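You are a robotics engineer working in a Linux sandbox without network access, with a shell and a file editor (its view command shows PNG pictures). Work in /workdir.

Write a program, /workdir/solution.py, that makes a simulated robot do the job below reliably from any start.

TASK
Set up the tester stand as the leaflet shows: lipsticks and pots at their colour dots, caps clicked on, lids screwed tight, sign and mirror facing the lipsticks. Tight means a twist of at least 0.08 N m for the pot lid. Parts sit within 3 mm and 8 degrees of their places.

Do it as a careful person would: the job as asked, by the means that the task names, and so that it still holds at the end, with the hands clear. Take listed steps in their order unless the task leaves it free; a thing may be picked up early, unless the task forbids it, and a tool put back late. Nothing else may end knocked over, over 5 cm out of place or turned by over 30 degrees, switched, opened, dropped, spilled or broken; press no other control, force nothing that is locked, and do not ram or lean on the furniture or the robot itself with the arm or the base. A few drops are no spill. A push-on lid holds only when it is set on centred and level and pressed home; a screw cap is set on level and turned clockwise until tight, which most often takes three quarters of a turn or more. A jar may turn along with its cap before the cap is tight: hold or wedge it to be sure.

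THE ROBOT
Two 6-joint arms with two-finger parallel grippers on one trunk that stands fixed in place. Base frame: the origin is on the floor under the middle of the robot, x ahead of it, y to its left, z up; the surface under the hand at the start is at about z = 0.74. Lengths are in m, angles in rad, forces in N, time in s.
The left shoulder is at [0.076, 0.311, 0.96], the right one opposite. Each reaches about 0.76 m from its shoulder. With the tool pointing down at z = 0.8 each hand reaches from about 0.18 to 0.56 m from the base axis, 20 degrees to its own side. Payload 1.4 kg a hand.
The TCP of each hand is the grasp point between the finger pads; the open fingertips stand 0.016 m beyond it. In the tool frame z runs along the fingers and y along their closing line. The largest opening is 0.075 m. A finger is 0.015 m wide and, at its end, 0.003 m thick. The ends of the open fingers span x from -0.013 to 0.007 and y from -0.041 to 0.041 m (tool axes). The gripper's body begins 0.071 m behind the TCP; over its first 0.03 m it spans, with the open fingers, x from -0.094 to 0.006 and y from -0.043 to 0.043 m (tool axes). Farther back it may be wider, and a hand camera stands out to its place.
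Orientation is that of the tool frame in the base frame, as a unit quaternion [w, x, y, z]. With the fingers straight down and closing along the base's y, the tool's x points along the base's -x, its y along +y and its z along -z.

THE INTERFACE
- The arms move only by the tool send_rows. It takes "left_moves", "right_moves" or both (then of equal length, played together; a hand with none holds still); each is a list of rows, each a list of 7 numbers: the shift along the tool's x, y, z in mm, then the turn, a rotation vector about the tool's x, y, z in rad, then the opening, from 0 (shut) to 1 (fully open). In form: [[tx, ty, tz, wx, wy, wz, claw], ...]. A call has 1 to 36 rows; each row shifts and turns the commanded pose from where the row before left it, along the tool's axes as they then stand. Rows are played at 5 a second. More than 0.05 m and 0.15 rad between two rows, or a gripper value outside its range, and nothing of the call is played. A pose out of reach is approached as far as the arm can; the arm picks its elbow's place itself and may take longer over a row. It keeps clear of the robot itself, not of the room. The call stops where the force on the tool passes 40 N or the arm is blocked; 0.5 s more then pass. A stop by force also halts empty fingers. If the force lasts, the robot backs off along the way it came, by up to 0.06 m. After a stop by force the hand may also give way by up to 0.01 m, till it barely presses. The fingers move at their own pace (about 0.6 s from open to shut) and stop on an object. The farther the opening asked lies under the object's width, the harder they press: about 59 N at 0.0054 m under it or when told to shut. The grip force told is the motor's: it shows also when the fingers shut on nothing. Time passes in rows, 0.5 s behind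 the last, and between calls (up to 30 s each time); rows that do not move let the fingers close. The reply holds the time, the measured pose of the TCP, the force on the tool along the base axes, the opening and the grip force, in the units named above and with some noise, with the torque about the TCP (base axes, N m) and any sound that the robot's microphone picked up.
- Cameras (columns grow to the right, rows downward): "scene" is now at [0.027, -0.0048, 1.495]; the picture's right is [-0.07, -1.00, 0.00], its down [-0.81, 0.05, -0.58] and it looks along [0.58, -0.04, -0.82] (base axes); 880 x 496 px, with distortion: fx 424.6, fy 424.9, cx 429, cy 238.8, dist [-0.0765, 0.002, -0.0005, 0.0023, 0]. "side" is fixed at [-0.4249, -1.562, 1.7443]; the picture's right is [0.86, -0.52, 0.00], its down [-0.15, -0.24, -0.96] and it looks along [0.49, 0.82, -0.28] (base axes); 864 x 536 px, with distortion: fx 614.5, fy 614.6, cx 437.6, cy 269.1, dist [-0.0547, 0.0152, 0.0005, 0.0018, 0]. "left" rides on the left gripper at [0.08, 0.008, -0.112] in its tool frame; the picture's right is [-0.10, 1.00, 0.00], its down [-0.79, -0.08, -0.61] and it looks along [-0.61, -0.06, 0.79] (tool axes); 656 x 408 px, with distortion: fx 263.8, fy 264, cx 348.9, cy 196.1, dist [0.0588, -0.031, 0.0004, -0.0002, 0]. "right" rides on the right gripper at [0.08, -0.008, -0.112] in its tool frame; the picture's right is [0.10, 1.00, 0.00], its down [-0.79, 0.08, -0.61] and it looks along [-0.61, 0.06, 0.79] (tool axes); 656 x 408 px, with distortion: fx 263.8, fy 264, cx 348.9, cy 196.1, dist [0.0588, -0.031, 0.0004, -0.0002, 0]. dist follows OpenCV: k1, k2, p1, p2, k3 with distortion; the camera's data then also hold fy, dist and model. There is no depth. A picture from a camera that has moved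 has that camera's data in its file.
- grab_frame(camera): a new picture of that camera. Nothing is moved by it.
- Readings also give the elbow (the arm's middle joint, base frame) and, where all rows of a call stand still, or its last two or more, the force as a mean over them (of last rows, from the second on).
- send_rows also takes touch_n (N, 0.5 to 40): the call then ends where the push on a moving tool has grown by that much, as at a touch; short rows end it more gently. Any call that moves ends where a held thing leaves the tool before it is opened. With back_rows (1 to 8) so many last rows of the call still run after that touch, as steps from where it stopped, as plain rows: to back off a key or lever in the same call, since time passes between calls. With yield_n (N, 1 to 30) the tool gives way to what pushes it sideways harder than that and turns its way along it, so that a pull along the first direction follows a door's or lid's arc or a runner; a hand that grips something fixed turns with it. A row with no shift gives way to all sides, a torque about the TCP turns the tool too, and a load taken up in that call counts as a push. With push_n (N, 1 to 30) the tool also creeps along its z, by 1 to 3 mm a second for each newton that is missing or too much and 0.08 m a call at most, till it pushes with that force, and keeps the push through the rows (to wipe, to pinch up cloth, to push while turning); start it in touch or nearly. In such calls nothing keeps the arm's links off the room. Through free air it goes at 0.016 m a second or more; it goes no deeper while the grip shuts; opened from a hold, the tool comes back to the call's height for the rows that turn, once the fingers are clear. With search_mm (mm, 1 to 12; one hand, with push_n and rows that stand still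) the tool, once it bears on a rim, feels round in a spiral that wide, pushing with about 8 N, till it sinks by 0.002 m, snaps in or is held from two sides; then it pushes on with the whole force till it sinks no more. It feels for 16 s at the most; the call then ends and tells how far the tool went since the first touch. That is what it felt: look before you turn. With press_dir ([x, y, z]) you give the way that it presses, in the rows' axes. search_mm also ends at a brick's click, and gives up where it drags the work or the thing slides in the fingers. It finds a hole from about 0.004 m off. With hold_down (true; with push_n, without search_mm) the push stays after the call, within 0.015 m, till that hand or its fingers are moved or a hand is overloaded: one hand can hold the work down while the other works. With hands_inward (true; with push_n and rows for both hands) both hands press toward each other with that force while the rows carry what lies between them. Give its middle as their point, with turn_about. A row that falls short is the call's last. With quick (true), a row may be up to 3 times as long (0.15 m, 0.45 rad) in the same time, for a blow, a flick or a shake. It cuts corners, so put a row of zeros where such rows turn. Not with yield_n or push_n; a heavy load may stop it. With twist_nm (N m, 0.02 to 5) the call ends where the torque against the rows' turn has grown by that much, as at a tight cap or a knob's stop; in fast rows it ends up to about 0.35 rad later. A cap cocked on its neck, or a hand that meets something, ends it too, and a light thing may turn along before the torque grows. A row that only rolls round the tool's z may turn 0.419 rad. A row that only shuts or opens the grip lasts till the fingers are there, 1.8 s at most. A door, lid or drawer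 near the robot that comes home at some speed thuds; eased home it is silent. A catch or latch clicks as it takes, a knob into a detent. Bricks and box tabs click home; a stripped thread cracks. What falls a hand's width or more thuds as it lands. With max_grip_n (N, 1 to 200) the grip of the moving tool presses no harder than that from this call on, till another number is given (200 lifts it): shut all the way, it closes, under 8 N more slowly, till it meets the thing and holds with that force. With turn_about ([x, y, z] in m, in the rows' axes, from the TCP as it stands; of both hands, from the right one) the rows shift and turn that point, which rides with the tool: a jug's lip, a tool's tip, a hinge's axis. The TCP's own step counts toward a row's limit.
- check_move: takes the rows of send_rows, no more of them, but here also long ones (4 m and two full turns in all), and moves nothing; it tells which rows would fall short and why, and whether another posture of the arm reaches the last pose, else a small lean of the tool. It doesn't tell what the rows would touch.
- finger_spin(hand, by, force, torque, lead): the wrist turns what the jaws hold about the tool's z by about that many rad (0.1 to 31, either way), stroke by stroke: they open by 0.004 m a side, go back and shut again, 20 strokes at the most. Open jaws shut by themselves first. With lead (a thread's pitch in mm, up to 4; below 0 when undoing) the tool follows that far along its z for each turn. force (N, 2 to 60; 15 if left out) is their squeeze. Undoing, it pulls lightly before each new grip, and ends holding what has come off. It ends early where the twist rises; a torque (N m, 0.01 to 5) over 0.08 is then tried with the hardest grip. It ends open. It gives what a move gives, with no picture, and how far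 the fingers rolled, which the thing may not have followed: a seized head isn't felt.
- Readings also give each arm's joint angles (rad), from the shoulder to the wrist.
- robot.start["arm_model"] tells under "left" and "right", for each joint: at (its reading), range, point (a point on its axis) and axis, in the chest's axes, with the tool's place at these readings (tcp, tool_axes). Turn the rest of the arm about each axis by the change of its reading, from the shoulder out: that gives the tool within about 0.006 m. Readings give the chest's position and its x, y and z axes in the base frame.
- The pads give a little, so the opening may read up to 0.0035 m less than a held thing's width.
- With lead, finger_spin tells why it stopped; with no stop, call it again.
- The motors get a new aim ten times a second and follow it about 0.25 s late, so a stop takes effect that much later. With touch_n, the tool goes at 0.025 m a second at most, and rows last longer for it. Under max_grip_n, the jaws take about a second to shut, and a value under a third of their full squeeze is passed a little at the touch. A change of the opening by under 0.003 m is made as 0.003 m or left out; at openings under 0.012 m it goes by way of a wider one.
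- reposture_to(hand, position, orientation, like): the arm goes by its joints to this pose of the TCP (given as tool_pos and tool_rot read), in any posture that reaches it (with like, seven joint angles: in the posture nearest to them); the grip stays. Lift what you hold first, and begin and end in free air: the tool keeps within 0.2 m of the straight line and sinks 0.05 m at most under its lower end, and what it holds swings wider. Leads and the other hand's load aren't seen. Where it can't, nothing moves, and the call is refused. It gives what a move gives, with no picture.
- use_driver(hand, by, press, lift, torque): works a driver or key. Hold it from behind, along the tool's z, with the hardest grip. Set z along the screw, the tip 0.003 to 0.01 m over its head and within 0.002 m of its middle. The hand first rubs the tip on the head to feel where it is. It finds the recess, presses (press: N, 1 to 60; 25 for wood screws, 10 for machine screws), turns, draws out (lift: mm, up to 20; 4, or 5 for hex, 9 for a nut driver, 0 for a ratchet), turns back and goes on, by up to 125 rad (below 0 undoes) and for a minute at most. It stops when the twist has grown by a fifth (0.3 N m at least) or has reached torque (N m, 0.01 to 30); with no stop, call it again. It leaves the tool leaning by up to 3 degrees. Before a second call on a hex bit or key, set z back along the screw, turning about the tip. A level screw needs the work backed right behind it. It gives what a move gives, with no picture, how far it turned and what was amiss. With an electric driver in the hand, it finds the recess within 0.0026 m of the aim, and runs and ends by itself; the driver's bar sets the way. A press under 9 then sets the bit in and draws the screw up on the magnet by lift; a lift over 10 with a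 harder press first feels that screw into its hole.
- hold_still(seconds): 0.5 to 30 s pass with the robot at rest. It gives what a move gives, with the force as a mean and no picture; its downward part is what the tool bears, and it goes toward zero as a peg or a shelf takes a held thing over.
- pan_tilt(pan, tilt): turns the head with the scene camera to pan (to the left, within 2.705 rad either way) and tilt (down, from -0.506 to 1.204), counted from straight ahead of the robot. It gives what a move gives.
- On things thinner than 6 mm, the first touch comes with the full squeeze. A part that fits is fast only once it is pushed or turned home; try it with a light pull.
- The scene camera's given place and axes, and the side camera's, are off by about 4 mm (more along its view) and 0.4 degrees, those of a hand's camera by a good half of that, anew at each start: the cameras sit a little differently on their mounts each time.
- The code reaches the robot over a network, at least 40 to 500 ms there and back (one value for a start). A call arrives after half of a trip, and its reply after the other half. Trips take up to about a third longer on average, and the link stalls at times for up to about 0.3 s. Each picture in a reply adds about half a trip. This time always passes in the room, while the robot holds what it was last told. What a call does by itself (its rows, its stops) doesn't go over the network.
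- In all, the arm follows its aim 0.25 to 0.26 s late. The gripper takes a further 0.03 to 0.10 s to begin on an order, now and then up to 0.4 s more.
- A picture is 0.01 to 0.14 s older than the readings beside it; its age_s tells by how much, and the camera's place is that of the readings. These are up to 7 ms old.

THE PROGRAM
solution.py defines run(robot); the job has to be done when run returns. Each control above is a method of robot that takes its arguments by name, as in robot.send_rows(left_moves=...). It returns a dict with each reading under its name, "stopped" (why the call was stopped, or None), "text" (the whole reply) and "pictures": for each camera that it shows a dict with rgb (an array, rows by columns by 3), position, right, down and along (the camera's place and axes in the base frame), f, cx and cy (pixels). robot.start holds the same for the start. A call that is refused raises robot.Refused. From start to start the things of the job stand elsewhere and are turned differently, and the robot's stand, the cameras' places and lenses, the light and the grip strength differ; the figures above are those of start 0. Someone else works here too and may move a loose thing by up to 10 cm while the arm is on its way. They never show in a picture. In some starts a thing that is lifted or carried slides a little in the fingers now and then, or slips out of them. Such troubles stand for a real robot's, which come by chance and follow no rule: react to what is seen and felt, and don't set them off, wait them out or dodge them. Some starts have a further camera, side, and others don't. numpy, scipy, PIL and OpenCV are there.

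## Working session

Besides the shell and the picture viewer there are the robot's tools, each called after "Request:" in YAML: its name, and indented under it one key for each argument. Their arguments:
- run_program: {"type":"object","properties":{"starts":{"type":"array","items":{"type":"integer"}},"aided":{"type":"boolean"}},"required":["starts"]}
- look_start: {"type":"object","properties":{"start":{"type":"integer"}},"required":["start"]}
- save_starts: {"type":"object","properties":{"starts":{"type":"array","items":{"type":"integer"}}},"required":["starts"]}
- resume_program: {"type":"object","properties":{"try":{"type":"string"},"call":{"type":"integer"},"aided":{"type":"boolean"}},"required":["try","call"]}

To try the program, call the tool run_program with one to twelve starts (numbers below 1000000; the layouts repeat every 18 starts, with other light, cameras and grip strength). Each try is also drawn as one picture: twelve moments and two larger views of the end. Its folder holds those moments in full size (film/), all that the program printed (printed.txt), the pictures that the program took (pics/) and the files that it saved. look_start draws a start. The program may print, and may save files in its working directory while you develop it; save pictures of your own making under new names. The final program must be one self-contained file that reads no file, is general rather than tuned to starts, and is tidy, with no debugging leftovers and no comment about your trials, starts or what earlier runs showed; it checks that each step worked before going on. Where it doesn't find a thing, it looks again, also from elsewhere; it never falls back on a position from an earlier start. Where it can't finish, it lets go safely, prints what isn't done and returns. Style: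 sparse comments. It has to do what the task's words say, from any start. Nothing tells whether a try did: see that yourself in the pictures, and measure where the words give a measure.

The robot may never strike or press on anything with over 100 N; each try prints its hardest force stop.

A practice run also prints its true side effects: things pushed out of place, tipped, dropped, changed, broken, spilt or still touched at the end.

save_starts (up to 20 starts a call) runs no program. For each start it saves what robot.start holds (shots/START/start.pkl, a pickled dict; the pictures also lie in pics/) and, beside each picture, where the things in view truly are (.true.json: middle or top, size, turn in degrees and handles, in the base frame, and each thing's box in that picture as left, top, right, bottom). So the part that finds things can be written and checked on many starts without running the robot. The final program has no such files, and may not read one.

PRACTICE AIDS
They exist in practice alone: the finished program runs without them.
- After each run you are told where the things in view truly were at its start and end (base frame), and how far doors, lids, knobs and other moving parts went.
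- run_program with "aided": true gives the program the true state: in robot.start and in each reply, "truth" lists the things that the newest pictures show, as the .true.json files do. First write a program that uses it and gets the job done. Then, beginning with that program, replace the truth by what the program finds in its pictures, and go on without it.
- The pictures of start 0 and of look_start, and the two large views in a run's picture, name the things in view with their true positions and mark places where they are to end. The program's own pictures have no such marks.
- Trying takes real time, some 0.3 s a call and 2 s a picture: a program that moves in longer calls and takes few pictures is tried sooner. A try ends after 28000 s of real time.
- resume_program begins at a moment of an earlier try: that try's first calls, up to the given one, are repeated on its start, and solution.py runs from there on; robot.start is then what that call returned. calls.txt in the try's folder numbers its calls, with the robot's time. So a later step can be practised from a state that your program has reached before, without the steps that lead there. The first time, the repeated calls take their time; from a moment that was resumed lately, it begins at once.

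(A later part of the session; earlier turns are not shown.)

View /workdir/runs/048_start57/film.png

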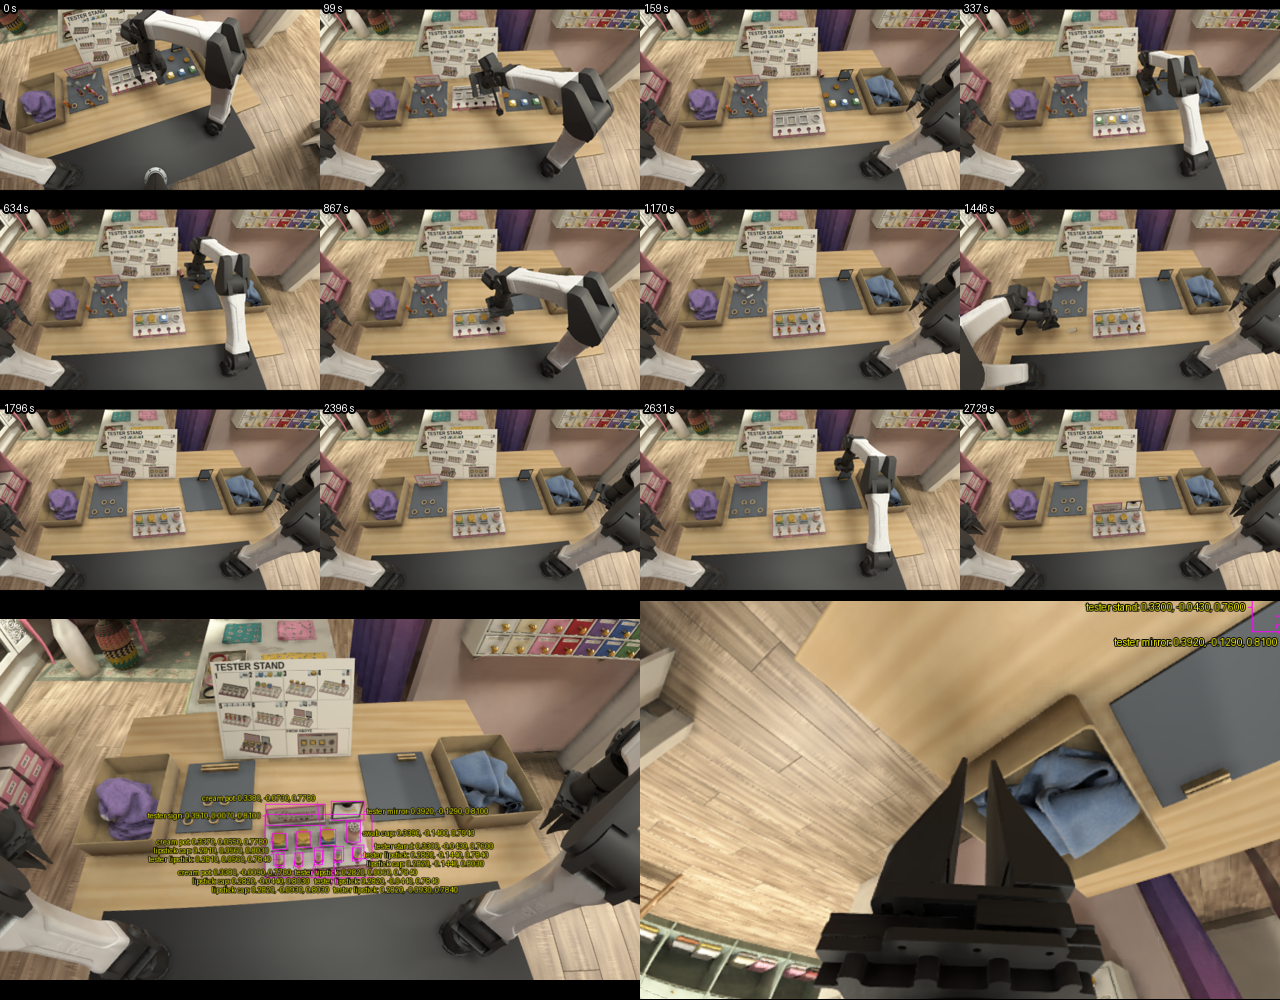

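View /workdir/runs/048_start67/film.png

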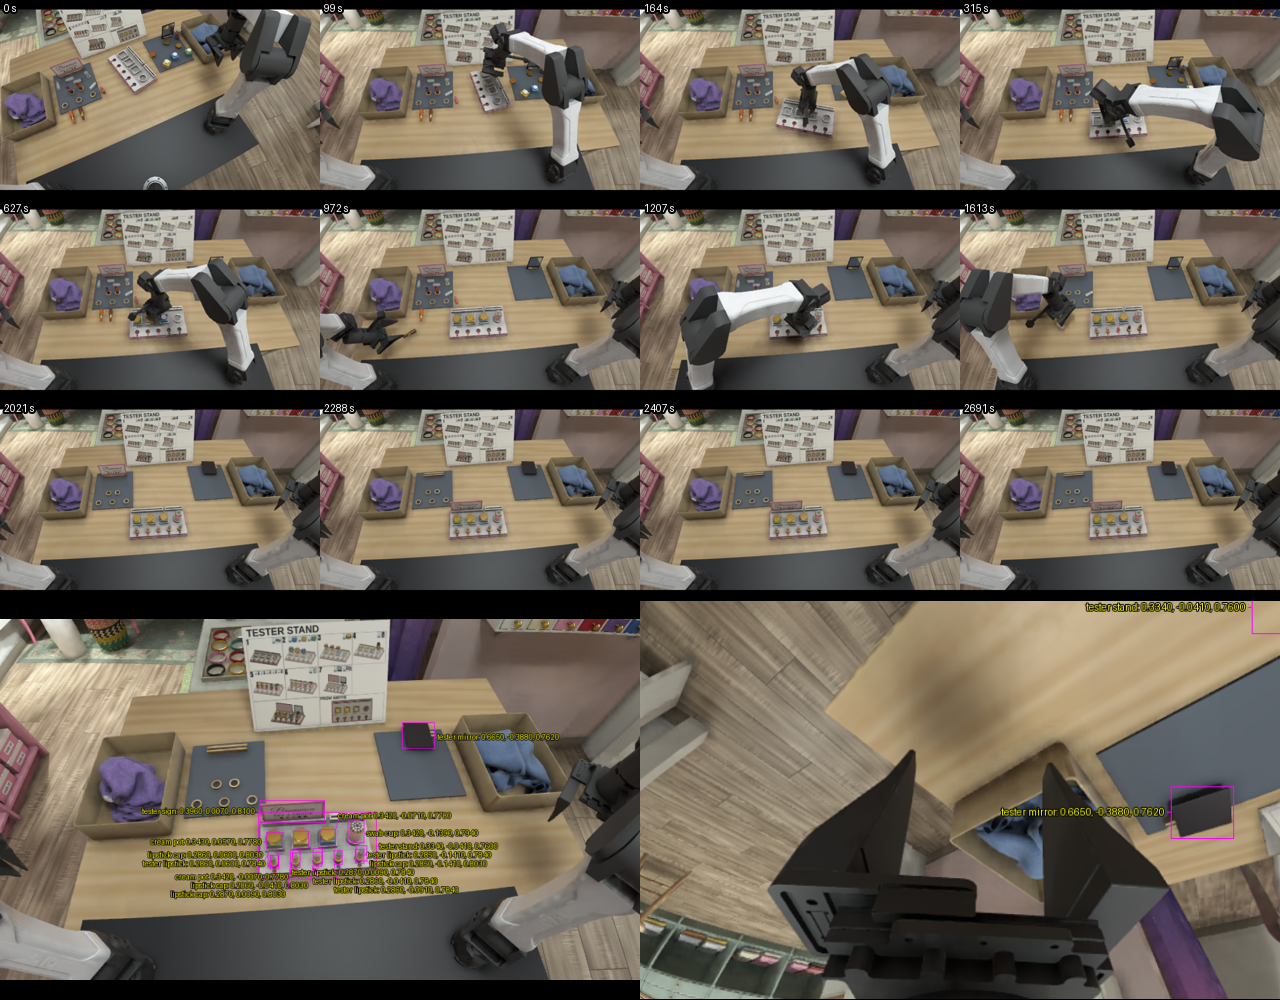

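```bash
cd /workdir && cat dg.py | head -30; python dg.py 048_start57 255 400 | cut -c1-220 | head -150
```

```text
import sys,glob,re
d=glob.glob(f'/workdir/runs/{sys.argv[1]}*')[0];a,b=int(sys.argv[2]),int(sys.argv[3]);n=0
for l in open(d+'/dbg.txt'):
    m=re.match(r'=====.* call (\d+)',l)
    if m: n=int(m[1])
    if a<=n<=b and not l.startswith(('STATE','stand 0','SHORT')+tuple(sys.argv[4:])): print(re.sub(r'(\d\.\d{3})\d+',r'\1',re.sub(' +',' ',l.rstrip()))[:150])
===== lid right call 258 474.4
spot 1 lid 0.63 0.62 [1. 1. 0.] 0
take lid 0.22 True lean 0.0 skew 0.0 0.049 0.01
sharpen 0.61 1.0 [-1.126 -0.278 0.040]
sharpen 0.6 1.0 [0.975 1.209 0.054]
miss [-0.8 -1.1 -0. -2.5 0.7 -4.4]
width 0.033 16.9
hold 0.46 [ 1.3 0. -0. 0. -0.3 -0. ]
hold 0.43 [-0.7 0. 0. -0. 0.4 0. ]
hold 0.39 [ 0.3 -0. 0. 0. 0. -0. ]
 hover [ 0.8 -0.6 3.3] [ 2. 1. -6.] [0.9 0.2 2.3] 0.033
 down [ 0.9 -0.5 -1.1] [ 0. -0. -5.] [0.1 0.6 5. ] 0.033
 turned [-4.3 2.1 -1.2] [ 6. -3. 2707.] [1.9 2.6 2.7] 0.033
RETRY
STOPPED 279 stopped in row 11 (right hand): the held thing left the tool; the commanded pose is now the measured one
SETBACK in fit: the lid has slipped from the fingers
SETBACK the lid has slipped from the fingers call 280
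NOTE hole [ 0.36 -0.4 0.74]
found mirror 0.55 [ 0.606 -0.365 0.796 ] [0. 0. 1.] False
found swab cup 0.55 [ 0.677 -0.222 0.756] [0.99 0.15 0. ] False
found lid 0.53 [ 0.549 -0.304 0.752] [0. 0. 1.] False
seated lid 0.12 0.44 [1. 1. 5.] [0.15 0.08]
seated lid 0.05 0.11 [-2. 4. -5.] [0.1 0. ]
perched lid [(np.float64(0.26), array([ 0.682, -0.06 , 0.787])), (np.float64(0.24), array([ 0.684, -0.087, 0.787])), (np.float64(0.15), array([ 0.343,
seated yellow pot 0.16 0.27 [6. 2. 5.] [0.15 0. ]
seated blue pot 0.59 0.64 [ 1. -1. -2.] [-0. 0.05]
found mirror 0.55 [ 0.606 -0.365 0.796 ] [0. 0. 1.] False
found swab cup 0.55 [ 0.677 -0.222 0.756] [0.99 0.15 0. ] False
found lid 0.53 [ 0.549 -0.304 0.752] [0. 0. 1.] False
seated yellow pot 0.16 0.27 [6. 2. 5.] [0.15 0. ]
perched yellow pot [(np.float64(0.36), array([ 0.342, -0.003, 0.78 ])), (np.float64(0.29), array([ 0.344, -0.004, 0.779])), (np.float64(0.36), array([
found yellow pot 0.29 [ 0.35 -0.007 0.776] [ 0.86 0.05 -0.5 ] False
seated lid 0.05 0.11 [-2. 4. -5.] [0.1 0. ]
perched lid [(np.float64(0.26), array([ 0.682, -0.06 , 0.787])), (np.float64(0.24), array([ 0.684, -0.087, 0.787])), (np.float64(0.15), array([ 0.343,
===== lid right call 326 597.5
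spot 1 lid 0.63 0.63 [0. 2. 0.] 0
take lid 0.25 True lean 0.0 skew 0.0 0.049 0.01
sharpen 0.63 1.0 [-0.699 -1.048 -0.017]
sharpen 0.64 1.0 [ 0.100 -0.008 0.014]
miss [ 0.8 0.8 0.8 -3.5 -0.1 2.5]
width 0.034 16.0
hold 0.48 [-0.3 0. -0. 0. -0.1 0. ]
hold 0.53 [-0.6 0. -0. -0. -0.2 -0. ]
hold 0.52 [-0.2 0. 0. 0. 0.1 0. ]
 hover [-0.1 -0.2 2.9] [ 1. -1. -5.] [ 0.8 -0.8 1.5] 0.034
 down [-0.8 0.5 -4.7] [ 2. 6. -3.] [-0.9 -0.7 5.4] 0.034
 turned [-0. -1. -6.2] [ -11. 2. 2697.] [2.8 2.2 0.3] 0.034
 gripped [ 0.5 0.4 -3.6] [-0. 1. -4.] [-0.4 -0.8 2.8] 0.033
 stroke 3.75 11 11 0.033
 gripped [ 0.3 -0.6 -4.9] [-1. 1. -4.] [-1. -0.3 1.3] 0.033
 2.0 19 0.15 [-1.6 -0.8 -5.4]
 2.1 18 0.21 [-1.7 -0.6 -5.3]
 2.2 19 0.23 [-1.8 -0.6 -5.4]
 2.3 18 0.17 [-1.8 -0.5 -5.5]
 2.4 53 0.53 [-1.4 0. -5.6]
 stroke 2.400 15 53 0.033
===== swab cup right call 395 746.9
spot 1 swab cup 0.52 0.52 [-2. 1. 0.] 0
take swab cup 3.79 False lean 120.0 skew 0.45 0.056 0.026
sharpen 0.52 0.97 [-0.133 0.948 0.288]
sharpen 0.51 0.93 [ 0.654 -0.108 0.274]
miss [ -2.1 -2.1 -0.5 -4.1 -9.1 -14.5]
width 0.033 27.6
hold 0.33 [0. 0. 0. 0. 0. 0.]
down [ -3.2 -1.9 -2.3 -0.5 7.7 -10.9]
```

```bash
cd /workdir && python dg.py 048_start67 983 1003 | cut -c1-260 | head -90; sed -n 984,1003p runs/048_start67/calls.txt | cut -c1-250
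```

```text
===== mirror right call 984 1847.2
spot plate 0.45 [0. 0.001 0. ]
take mirror 2.9 True lean 0.0 skew 0.453 0.027 0.087
sharpen 0.42 0.85 [-0.359 -0.415 -0.018]
sharpen 0.36 0.83 [-1.726 -2.394 -0.251]
miss [ 2.2 1.1 -0.4 4.4 19.1 47.8]
pinch 0.006 [-0.012 0.005 0.002] [ 3.4 -0.5 2.3]
STOPPED 996 stopped in row 10 (right hand): the held thing left the tool; the commanded pose is now the measured one
drawn [-0.017 0.002 0.032] 0.0 [1.2 0. 0.9]
width 0.0 25.7
SETBACK the grip missed the mirror call 1001
NOTE hole [ 0.28 -0.3 0.74]
seated mirror 0.11
SETBACK no mirror is in sight and in reach call 1041
NOTE hole [ 0.28 -0.3 0.74]
seated mirror 0.11
SETBACK no mirror is in sight and in reach call 1081
NOTE hole [ 0.28 -0.3 0.74]
seated mirror 0.11
SETBACK no mirror is in sight and in reach call 1121
NOTE hole [ 0.28 -0.3 0.74]
seated mirror 0.1
SETBACK no mirror is in sight and in reach call 1161
NOTE hole [ 0.28 -0.3 0.74]
seated mirror 0.1
SETBACK no mirror is in sight and in reach call 1201
984 1847.2 s send_rows
985 1848.2 s reposture_to
986 1855.0 s send_rows
987 1860.7 s send_rows
988 1860.8 s grab_frame
989 1862.7 s send_rows
990 1864.6 s send_rows
991 1864.7 s grab_frame
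992 1866.7 s send_rows
993 1866.9 s grab_frame
994 1868.7 s send_rows
995 1870.8 s send_rows
996 1874.0 s send_rows
997 1874.8 s reposture_to
998 1875.7 s send_rows
999 1876.5 s send_rows
1000 1877.6 s send_rows
1001 1879.5 s send_rows
1002 1885.0 s send_rows
1003 1885.1 s grab_frame
```

```bash
cd /workdir && cat src/k_hand.py src/l_fit.py
```

```text
# ---------------------------------------------------------------- picking up and setting down

class Hands(Cell):
    def descend(self, arm, depth, step=SLOW):
        if depth > 0:
            arm.line(shifted(arm.pose(), -depth * EZ), step)

    def release(self, arm, opening):
        """Takes the strain off the arm, opens the fingers and draws them back."""
        arm.held, arm.span = None, 0
        arm.relax()
        arm.grip(opening)
        T = arm.pose()
        for back in (0.04, 0.028, 0.015):
            if arm.joints(shifted(T, way_out(T) * back)) is not None:
                return arm.line(shifted(T, way_out(T) * back))

    def see_hold(self, arm, first=False):
        """Looks how the part sits in the fingers; returns the view."""
        part, view = arm.held, arm.look()
        if part.kind not in HOLDERS and (first or part.kind is not CAPS):
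            T, score = fit_shape(part.shape, view, view.tool @ arm.grasped, view.tool[:3, :3] @ arm.level,
                                 (0.004, 0.0003, 0.001), (0.004, 0.015, 0.004))
            print("hold", round(score, 2), (untwist(inv(view.tool) @ T @ inv(arm.hold)) * 1e3).round(1))
            arm.hold = inv(view.tool) @ T
        part.T = view.tool @ arm.hold
        return view

    def see_plate(self, arm):
        """Fits the outline of the held plate, which the camera sees edge on against the table."""
        view, pinch = arm.look(), frame(inv(arm.grasped)[:3, 3])
        T = find_held_plate(arm.held.shape, view, view.tool @ arm.grasped, pinch)
        edges, paints = arm.held.shape.outline(apply(inv(T), view.T[:3, 3]))
        edges = edges[(paints >= 0) & view.sees(apply(T, edges[:, :3]))]
        edges = np.c_[edges[:, :3] - pinch[:3, 3], edges[:, 3:6], -edges[:, 6:]]
        seen, _, share = fit_edges([(view, edges)], T @ pinch, T @ pinch, firmness((0.0005, 0.0005, 0.0005, 0.015, 0.005, 0.015)),
                                   (4, 3, 2, 1.5))
        print("plate", round(share, 2), (untwist(inv(view.tool @ arm.grasped @ pinch) @ seen) * 1e3).round(1))
        arm.hold = inv(view.tool) @ seen @ inv(pinch)

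    def inspect(self, arm, part, seat, plan, thorough):
        """Looks closely at the part, in doubt from several sides; returns the plan as it then stands."""
        arm.opening = OPEN
        T, before = part.T @ plan[1].G, part.T
        self.attempt, height = T, TABLE + (0.125 if part.kind in HOLDERS else 0.088)
        self.travel(arm, arm.model(self.raised(arm, shifted(T, way_out(T) * 0.02), height), 0))
        views = [arm.look()]
        if thorough or self.table.in_sight(part, views[0].T[:3, 3]) < 0.7 or not self.table.spot(part, views):
            if not self.table.spot(part, self.look_round(arm, part, views)):
                raise Setback("the %s is not where it was" % part.kind.name)
        moved = untwist(inv(before) @ part.T)
        if norm(moved[:3]) > 0.003 or norm(moved[3:]) > 0.08 or arm.joints(part.T @ plan[1].G) is None:
            plan = Planner(self.table, arm, part).plan(seat)
        if not plan:
            raise Setback("the %s is out of reach" % part.kind.name)
        return plan

    def approach(self, arm, part, grasp, sure):
        """Brings the open fingers round the part; unless it is sure to be there, gives up where it does not show."""
        arm.opening = grasp.opening
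        T = self.attempt = part.T @ grasp.G
        self.travel(arm, shifted(T, way_out(T) * 0.045))
        for back in (0.02, 0, 0.018, 0):
            if arm.line(shifted(part.T @ grasp.G, way_out(T) * back), SLOW if back else CREEP, learn=back > 0):
                raise Setback("the hand was stopped near the " + part.kind.name)
            if not self.table.sharpen(part, arm.look()) and not sure:
                print("NOTE doubt")
                return False
            miss = untwist(inv(arm.pose()) @ part.T @ grasp.G)
            if not back: print("miss", (miss * 1e3).round(1))
            if norm(miss[:3]) < 3 * MM:
                break
        return True

    def draw_plate(self, arm, T):
        """Tips the plate toward the slant of the fingers as they close, and draws it out of its holder."""
        slant = T[:3, 2] * (1, 1, 0)
        arm.line(shifted(arm.pose(), -0.022 * slant), CREEP)
        arm.grip(0, THE_SIGN.squeeze)
        print("pinch", arm.width, (arm.pose() - T)[:3, 3], arm.force)
        for _ in range(2):
            arm.line(shifted(T, 0.032 * EZ - 0.04 * slant), CREEP)
            print("drawn", (arm.pose() - T)[:3, 3], arm.width, arm.force)
            if arm.pose()[2, 3] > T[2, 3] + 0.018:
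                break

    def take(self, arm, part, seat, plan):
        """Grasps and lifts the part; returns the plan as it stands after a close look."""
        for thorough in (False, True):
            plan = self.inspect(arm, part, seat, plan, thorough)
            grasp = plan[1]
            print("take", part.kind.name, round(plan[0], 2), plan[3], "lean", np.degrees(np.arctan2(-grasp.square[2, 0], -grasp.square[2, 2])).round(), "skew", grasp.skew, grasp.opening, grasp.height)
            if self.approach(arm, part, grasp, thorough):
                break
        miss = untwist(inv(arm.pose()) @ part.T @ grasp.G)
        if part.kind in HOLDERS:
            self.draw_plate(arm, part.T @ grasp.G)
        width = arm.grip(0, 200 if part.kind in HOLDERS else part.kind.squeeze)
        print("width", width, arm.reply[arm.name + "_gripper_force"])
        if not max(grasp.width - 0.0045, 0.0015) < width < grasp.width + (0.005 if grasp.width > 0.04 else 0.002):
            self.release(arm, min(grasp.opening, round(width + 0.014, 3)))
            raise Setback("the grip missed the " + part.kind.name)
        part.seat, arm.held, arm.span, arm.slipped = None, part, width, False
        arm.hold = twist(miss * (1, 0, 1, 0, 1, 0)) @ inv(grasp.square)
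        up = unit(arm.pose()[2, :3] * (1, 0, 1))
        arm.grasped, arm.level = arm.hold, np.c_[np.cross(EY, up), EY, up]
        self.see_hold(arm, True)
        arm.line(shifted(arm.pose(), 0.018 * EZ), learn=True)
        return plan

    def put_aside(self, arm):
        """Empties the hand; a part that it still holds is set down at a free spot, level as it is."""
        part, arm.span = arm.held, 0
        if part and arm.grip(0, part.kind.squeeze) > 0.002:
            R = levelled(part.shape, (arm.pose() @ arm.hold)[:3, :3])
            spot = Planner(self.table, arm, part).free_spots()[0]
            goals = [posed(part.shape, spot + part.shape.height(R) * EZ, rot(spin * EZ) @ R) for spin in SPINS]
            self.set_down(arm, min(goals, key=lambda goal: awkwardness(arm, goal @ inv(arm.hold)) or 9))
        elif part:
            self.table.parts.remove(part)
        arm.held = None

    def set_down(self, arm, goal):
        part = arm.held
        self.travel(arm, shifted(goal, 0.018 * EZ) @ inv(arm.hold))
        arm.line(shifted(goal, -2.5 * MM * EZ) @ inv(arm.hold))
        print("down", (untwist(inv(goal) @ arm.pose() @ arm.hold) * 1e3).round(1))
        self.release(arm, round(arm.width + 0.013, 3))
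        part.T = goal


# ---------------------------------------------------------------- seating parts

STROKE = 3.6


class Mouth:
    """Where a point of a held part's foot first meets its seat, and the tool's poses about that place (in mm)."""

    def __init__(self, job, arm, seat, spin, point=np.zeros(3)):
        self.job, self.arm, self.point = job, arm, frame(point)
        self.rim = seat.T @ upright(0, 0, seat.depth, spin) @ self.point
        self.T = job.table.stand @ self.rim

    def look(self):
        self.T = self.job.see_stand(self.job.see_hold(self.arm) if self.arm.held else self.arm.look()) @ self.rim

    def at(self, up, aside=np.zeros(3), turn=np.zeros(3)):
        return frame(self.T[:3, 3] + (aside + up * EZ) * MM, rot(turn) @ self.T[:3, :3]) @ inv(self.arm.hold @ self.point)

    def offset(self):
        return (self.arm.pose() @ self.arm.hold @ self.point - self.T)[:3, 3] / MM

    def height(self):
        return self.offset()[2]

    def aside(self):
        return norm(self.offset()[:2])

    def doubt(self):
        """A millimetre along the pads, where the hold is least sure, back toward where the part was grasped."""
        along = self.arm.level[:, 0]
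        return along * np.copysign(MM, (self.arm.grasped - self.arm.hold)[:3, 3] @ along)

    def allow_for_slip(self):
        """A part that meets the rim too early has slid down in the fingers."""
        if 4.5 < self.height() < 14:
            print("NOTE slid")
            slid = (1 - self.height()) * MM * self.arm.pose()[2, :3] * (1, 0, 1)
            self.arm.hold, self.arm.grasped = shifted(self.arm.hold, slid), shifted(self.arm.grasped, slid)

    def report(self, tag):
        print("   ", tag, self.offset().round(1), (rotvec((self.arm.pose() @ self.arm.hold)[:3, :3] @ self.T[:3, :3].T) * 1e3).round(0), self.arm.force, self.arm.width)


class Fitter(Hands):
    def reach(self, arm, seat):
        """How many mm the held part goes in before the fingers have to let go."""
        return min(seat.depth, apply(inv(arm.hold), hand_points(round(arm.width, 3)))[:, 2].min() - 2.5 * MM) / MM

    def tipping(self, arm, seat, spin, tried):
        """The seat's mouth, the side toward which the held part is best tipped over it, and that turn."""
        obstacles, width, options = self.table.obstacles(arm.held), round(arm.width, 3), []
        for more, quarters, share in itertools.product((0, 0.8, -0.8, 1.6, -1.6) if arm.held.shape.round else (0,), (0, 2, 1, -1), (1, 0.6, 0.3)):
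            mouth = Mouth(self, arm, seat, spin + more)
            bearing = heading(arm.base - mouth.T[:3, 3])
            if not arm.held.shape.round:
                bearing -= wrap(bearing - heading(mouth.T[:3, 0]) - np.pi / 4, np.pi / 2)
            side = rot((bearing + quarters * np.pi / 2) * EZ)[:, 0]
            tip = np.cross(EZ, side) * min(0.2, 0.005 / width) * share
            poses = mouth.at(-6, turn=tip), mouth.at(10, turn=tip), mouth.at(-6)
            if all(arm.joints(T) is not None for T in poses):
                q = arm.joints(poses[0])
                gap = min(clearance(apply(poses[0], hand_points(width)), obstacles, 0.007), arm.room(q) - 0.015,
                          clearance(apply(poses[2], hand_points(width + 0.009)), obstacles, 0.007) + 0.003)
                cost = 0.1 * (quarters != 0) + 0.1 * (quarters % 2) + 0.15 * abs(more) + 0.15 * sum(side @ other > 0.9 for other in tried)
                options.append((cost - share - 150 * gap + 3 * max(0.9 - q[2], 0), mouth, side, tip))
        return min(options, key=lambda option: option[0])[1:] if options else (Mouth(self, arm, seat, spin), EX, np.zeros(3))

    def insert(self, arm, seat, spin):
        """Dips the foot's low edge into the seat, shoves it against the wall there, and rights the part as it sinks."""
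        tried, width = [], arm.width / MM
        for short, vigour in ((3.5, 0.85), (3.5, 1.3), (0.27 * width, 0.85), (2, 1.3), (0.2 * width, 1.3)):
            mouth, side, tip = self.tipping(arm, seat, spin, tried)
            print("    tip", norm(tip).round(2), side.round(1), round(heading(mouth.rim[:3, 0]) - spin, 1))
            self.travel(arm, mouth.at(18, -short * side, tip))
            mouth.look()
            arm.move([mouth.at(7, -short * side, tip)], CREEP, learn=True)
            arm.move([mouth.at(-2, -short * side, tip)], CREEP)
            mouth.report("touch")
            mouth.allow_for_slip()
            touched = mouth.height()
            shove, down = arm.wrist_step(vigour * arm.width * side), arm.nearest(mouth.at(-1, turn=tip)) - arm.nearest(mouth.at(0, turn=tip))
            bearing = arm.command + np.clip(0.5 - touched, 0, 2.5) * down
            arm.send([bearing + a * shove + b * down
                      for a, b in ((0, 0), (0.4, 0), (0.7, 0), (1, 0), (1, 0), (1, 2), (1, 4), (1, 4), (0.5, 4), (0.2, 4))])
            mouth.report("shoved")
            if mouth.height() < np.clip(touched, 0.8, 4.5) - 2.5 and mouth.aside() < 8:
                reach = self.reach(arm, seat)
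                arm.move([mouth.at(-min(8, reach), turn=tip / 2), mouth.at(-reach - 0.5)], CREEP)
                mouth.report("end")
                if mouth.height() < (-6 if tried else -0.6 * reach) and mouth.aside() < 6:
                    return
            print("RETRY")
            tried.append(side)
            arm.move([shifted(arm.pose(), (12 - min(mouth.height(), 0)) * MM * EZ)], SLOW)
        raise Setback("the %s does not go in" % seat.kind.name)

    def slot_in(self, arm, seat, spin):
        """Lands one corner of the plate on the rail, shoves it into the slot and to the slot's end, and lowers the rest."""
        half, end = seat.kind.shape.size[0] / 2, np.sign(arm.hold[0, 0])
        mouth = Mouth(self, arm, seat, spin, end * half * EX)
        along, side = end * mouth.T[:3, 0], -self.table.stand[:3, 1]
        dip, tip = np.cross(EZ, along) * 0.006 / half, np.cross(EZ, side) * 0.22
        for short, onward in ((3, 5), (4, 7), (2, 9), (5.5, 7), (1, 11), (4, 9)):
            self.travel(arm, mouth.at(25, -35 * side))
            mouth.look()
            self.see_plate(arm)
            aside = -short * side - 5 * along
            arm.line(mouth.at(20, aside, dip + tip))
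            mouth.look()
            arm.move([mouth.at(9, aside, dip + tip)], CREEP, learn=True)
            mouth.report("hover")
            arm.move([mouth.at(-7, aside, dip + tip)], CREEP)
            mouth.report("touch")
            mouth.allow_for_slip()
            shove = arm.wrist_step(0.012 * side)
            for up, turn, share in ((-7, dip + tip, 1), (-9, dip + tip / 2, 0.7), (-11, dip, 0.3), (-11, dip, 0)):
                arm.drive([arm.nearest(mouth.at(up, -5 * along, turn)) + share * shove], CREEP)
                mouth.report("shoved")
            if mouth.height() < -5.5 and abs(mouth.offset() @ side) < 5.5:
                shove = arm.wrist_step(onward * MM * along)
                for up, turn in ((-12, dip), (-14, dip / 2), (-16, 0 * dip)):
                    arm.drive([arm.nearest(mouth.at(up, turn=turn)) + shove], CREEP)
                    mouth.report("end")
                arm.move([mouth.at(-seat.depth / MM - 4)], CREEP)
                mouth.report("home")
                if (arm.pose() @ arm.hold - mouth.T)[2, 3] < -0.012 and mouth.height() < -12 and abs(mouth.offset() @ side) < 5.5:
                    return
            print("RETRY")
            arm.line(shifted(arm.pose(), 0.03 * EZ), CREEP)
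        raise Setback("the %s does not go in" % seat.kind.name)

    def wound_back(self, arm, seat):
        """The mouth of a lid's seat, turned so that the wrist has a whole stroke before it."""
        mouths = [Mouth(self, arm, seat, spin) for spin in np.arange(0, 2 * np.pi, 0.05)]
        return min(mouths, key=lambda mouth: 9 if (q := arm.joints(mouth.at(0))) is None else abs(arm.side * q[5] + STROKE / 2))

    def start_thread(self, arm, seat, spin):
        """Sets the lid on its pot and turns it for one stroke; if it does not sink, it is turned back and set on anew."""
        mouth, turns = self.wound_back(arm, seat), np.linspace(0.3, STROKE, 12)
        for last, shift in ((False, 0), (False, 2), (True, -1.5)):
            self.travel(arm, mouth.at(20))
            mouth.look()
            arm.move([mouth.at(7)], CREEP, learn=True)
            mouth.look()
            arm.hold = shifted(arm.hold, shift * mouth.doubt())
            arm.line(mouth.at(3), CREEP)
            mouth.report("hover")
            arm.move([mouth.at(-7)], CREEP)
            mouth.report("down")
            landed = mouth.height()
            arm.move([mouth.at(-7 - 0.45 * turn, turn=-turn * EZ) for turn in turns], SLOW)
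            mouth.report("turned")
            height, aside = mouth.height(), mouth.aside()
            if height < -3.2 or height < (5 if last else -1.2) and aside < 4 or height < min(landed, 6) - 1 and aside < 2.5:
                return
            print("RETRY")
            arm.move([mouth.at(landed - 2, turn=-turn * EZ) for turn in (*turns[::-1], -0.18)], SLOW)
        raise Setback("the lid does not find its thread")

    def tighten(self, arm, seat):
        """Turns the lid on, stroke by stroke; it is tight when the wrist trails by what a twist of some 0.2 N m takes."""
        arm.hold = inv(Grasp(*LIDS.holds[0], pointing(0, 0)).square)
        mouth = self.wound_back(arm, seat)
        for _ in range(5):
            arm.opening = 0.05
            self.travel(arm, mouth.at(20))
            mouth.look()
            arm.move([mouth.at(5, turn=0.02 * EZ)], SLOW)
            friction = arm.side * (arm.q - arm.command)[5]
            arm.line(mouth.at(-3.5))
            turn = strain = 0
            if abs(arm.grip(0, 30) - LID.size[0]) < 1.8 * MM:
                mouth.report("gripped")
                while turn < STROKE and strain < 0.03:
                    turn += 0.25 if strain < 0.016 else 0.1
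                    arm.move([mouth.at(-4.5, turn=-turn * EZ)], SLOW)
                    strain = max(strain - 0.004, arm.side * (arm.command - arm.q)[5] - friction)
                    if strain > 0.017: print("      ", round(turn, 2), round(strain * 1e3), arm.reply[arm.name + "_wrist_torque"][2], mouth.offset().round(1))
            print("    stroke", turn, round(friction * 1e3), round(strain * 1e3), arm.width)
            gone = arm.width < 0.031
            self.release(arm, 0.05)
            if gone:
                self.table.parts.remove(self.table.sitter(seat))
                raise Setback("the lid is not on its pot")
            if strain >= 0.03:
                return True
        return False

    def snap(self, arm, snaps):
        """Pushes ever harder on the cap in the fingers; tells whether a further snap has been heard."""
        arm.grip(0)
        for force in (10, 16, 20, 24, 28):
            if arm.snaps == snaps:
                arm.push(-force * EZ)
                print("    pushed", force, arm.force)
        return arm.snaps > snaps

    def press_on(self, arm, seat, spin):
        """Threads the cap over the stick and its tube, and pushes until it is heard to snap."""
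        mouth, snaps = Mouth(self, arm, seat, spin), arm.snaps
        doubt = mouth.doubt()
        seen = shifted(arm.hold, max(norm((arm.hold - arm.grasped)[:3, 3]) / MM - 4, 0) * doubt)
        for shift in (0, 0, 2, -2, 4):
            arm.hold = shifted(seen, shift * doubt)
            self.travel(arm, mouth.at(22))
            mouth.look()
            arm.move([mouth.at(8)], CREEP, learn=True)
            mouth.look()
            for depth in (14, 27, 36, 43):
                arm.line(mouth.at(-depth), CREEP)
                mouth.report(depth)
                if mouth.height() > 9 - depth:
                    break
            for _ in range(3 * (mouth.height() < -29)):
                if self.snap(arm, snaps):
                    mouth.report("snapped")
                    return
                print("NOTE regrip")
                arm.regrip()
                seen = arm.hold = inv(arm.pose()) @ shifted(mouth.T, -seat.depth * EZ)
            print("RETRY")
            arm.line(mouth.at(10), CREEP)
        raise Setback("the cap does not snap on")

    def feel_for_cap(self, arm, seat):
        """A cap that has dropped over its lipstick hardly shows, so the fingers feel for it, and push it home."""
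        cap = Part(CAPS, self.table.stand @ seat.T)
        plan = Planner(self.table, arm, cap).to_seat(seat)
        if plan:
            arm.opening, T = plan[1].opening, seat.T @ plan[1].G
            self.travel(arm, shifted(self.table.stand @ T, way_out(self.table.stand @ T) * 0.045))
            for back in (0.02, 0):
                goal = self.see_stand(arm.look()) @ T
                arm.line(shifted(goal, way_out(goal) * back))
            print("feel", arm.grip(0.015, CAPS.squeeze, 3))
            if arm.width > 0.0175:
                print("NOTE felt cap", self.snap(arm, arm.snaps))
                self.table.parts.append(Part(CAPS, self.table.stand @ seat.T, seat))
            self.release(arm, 0.029)
```

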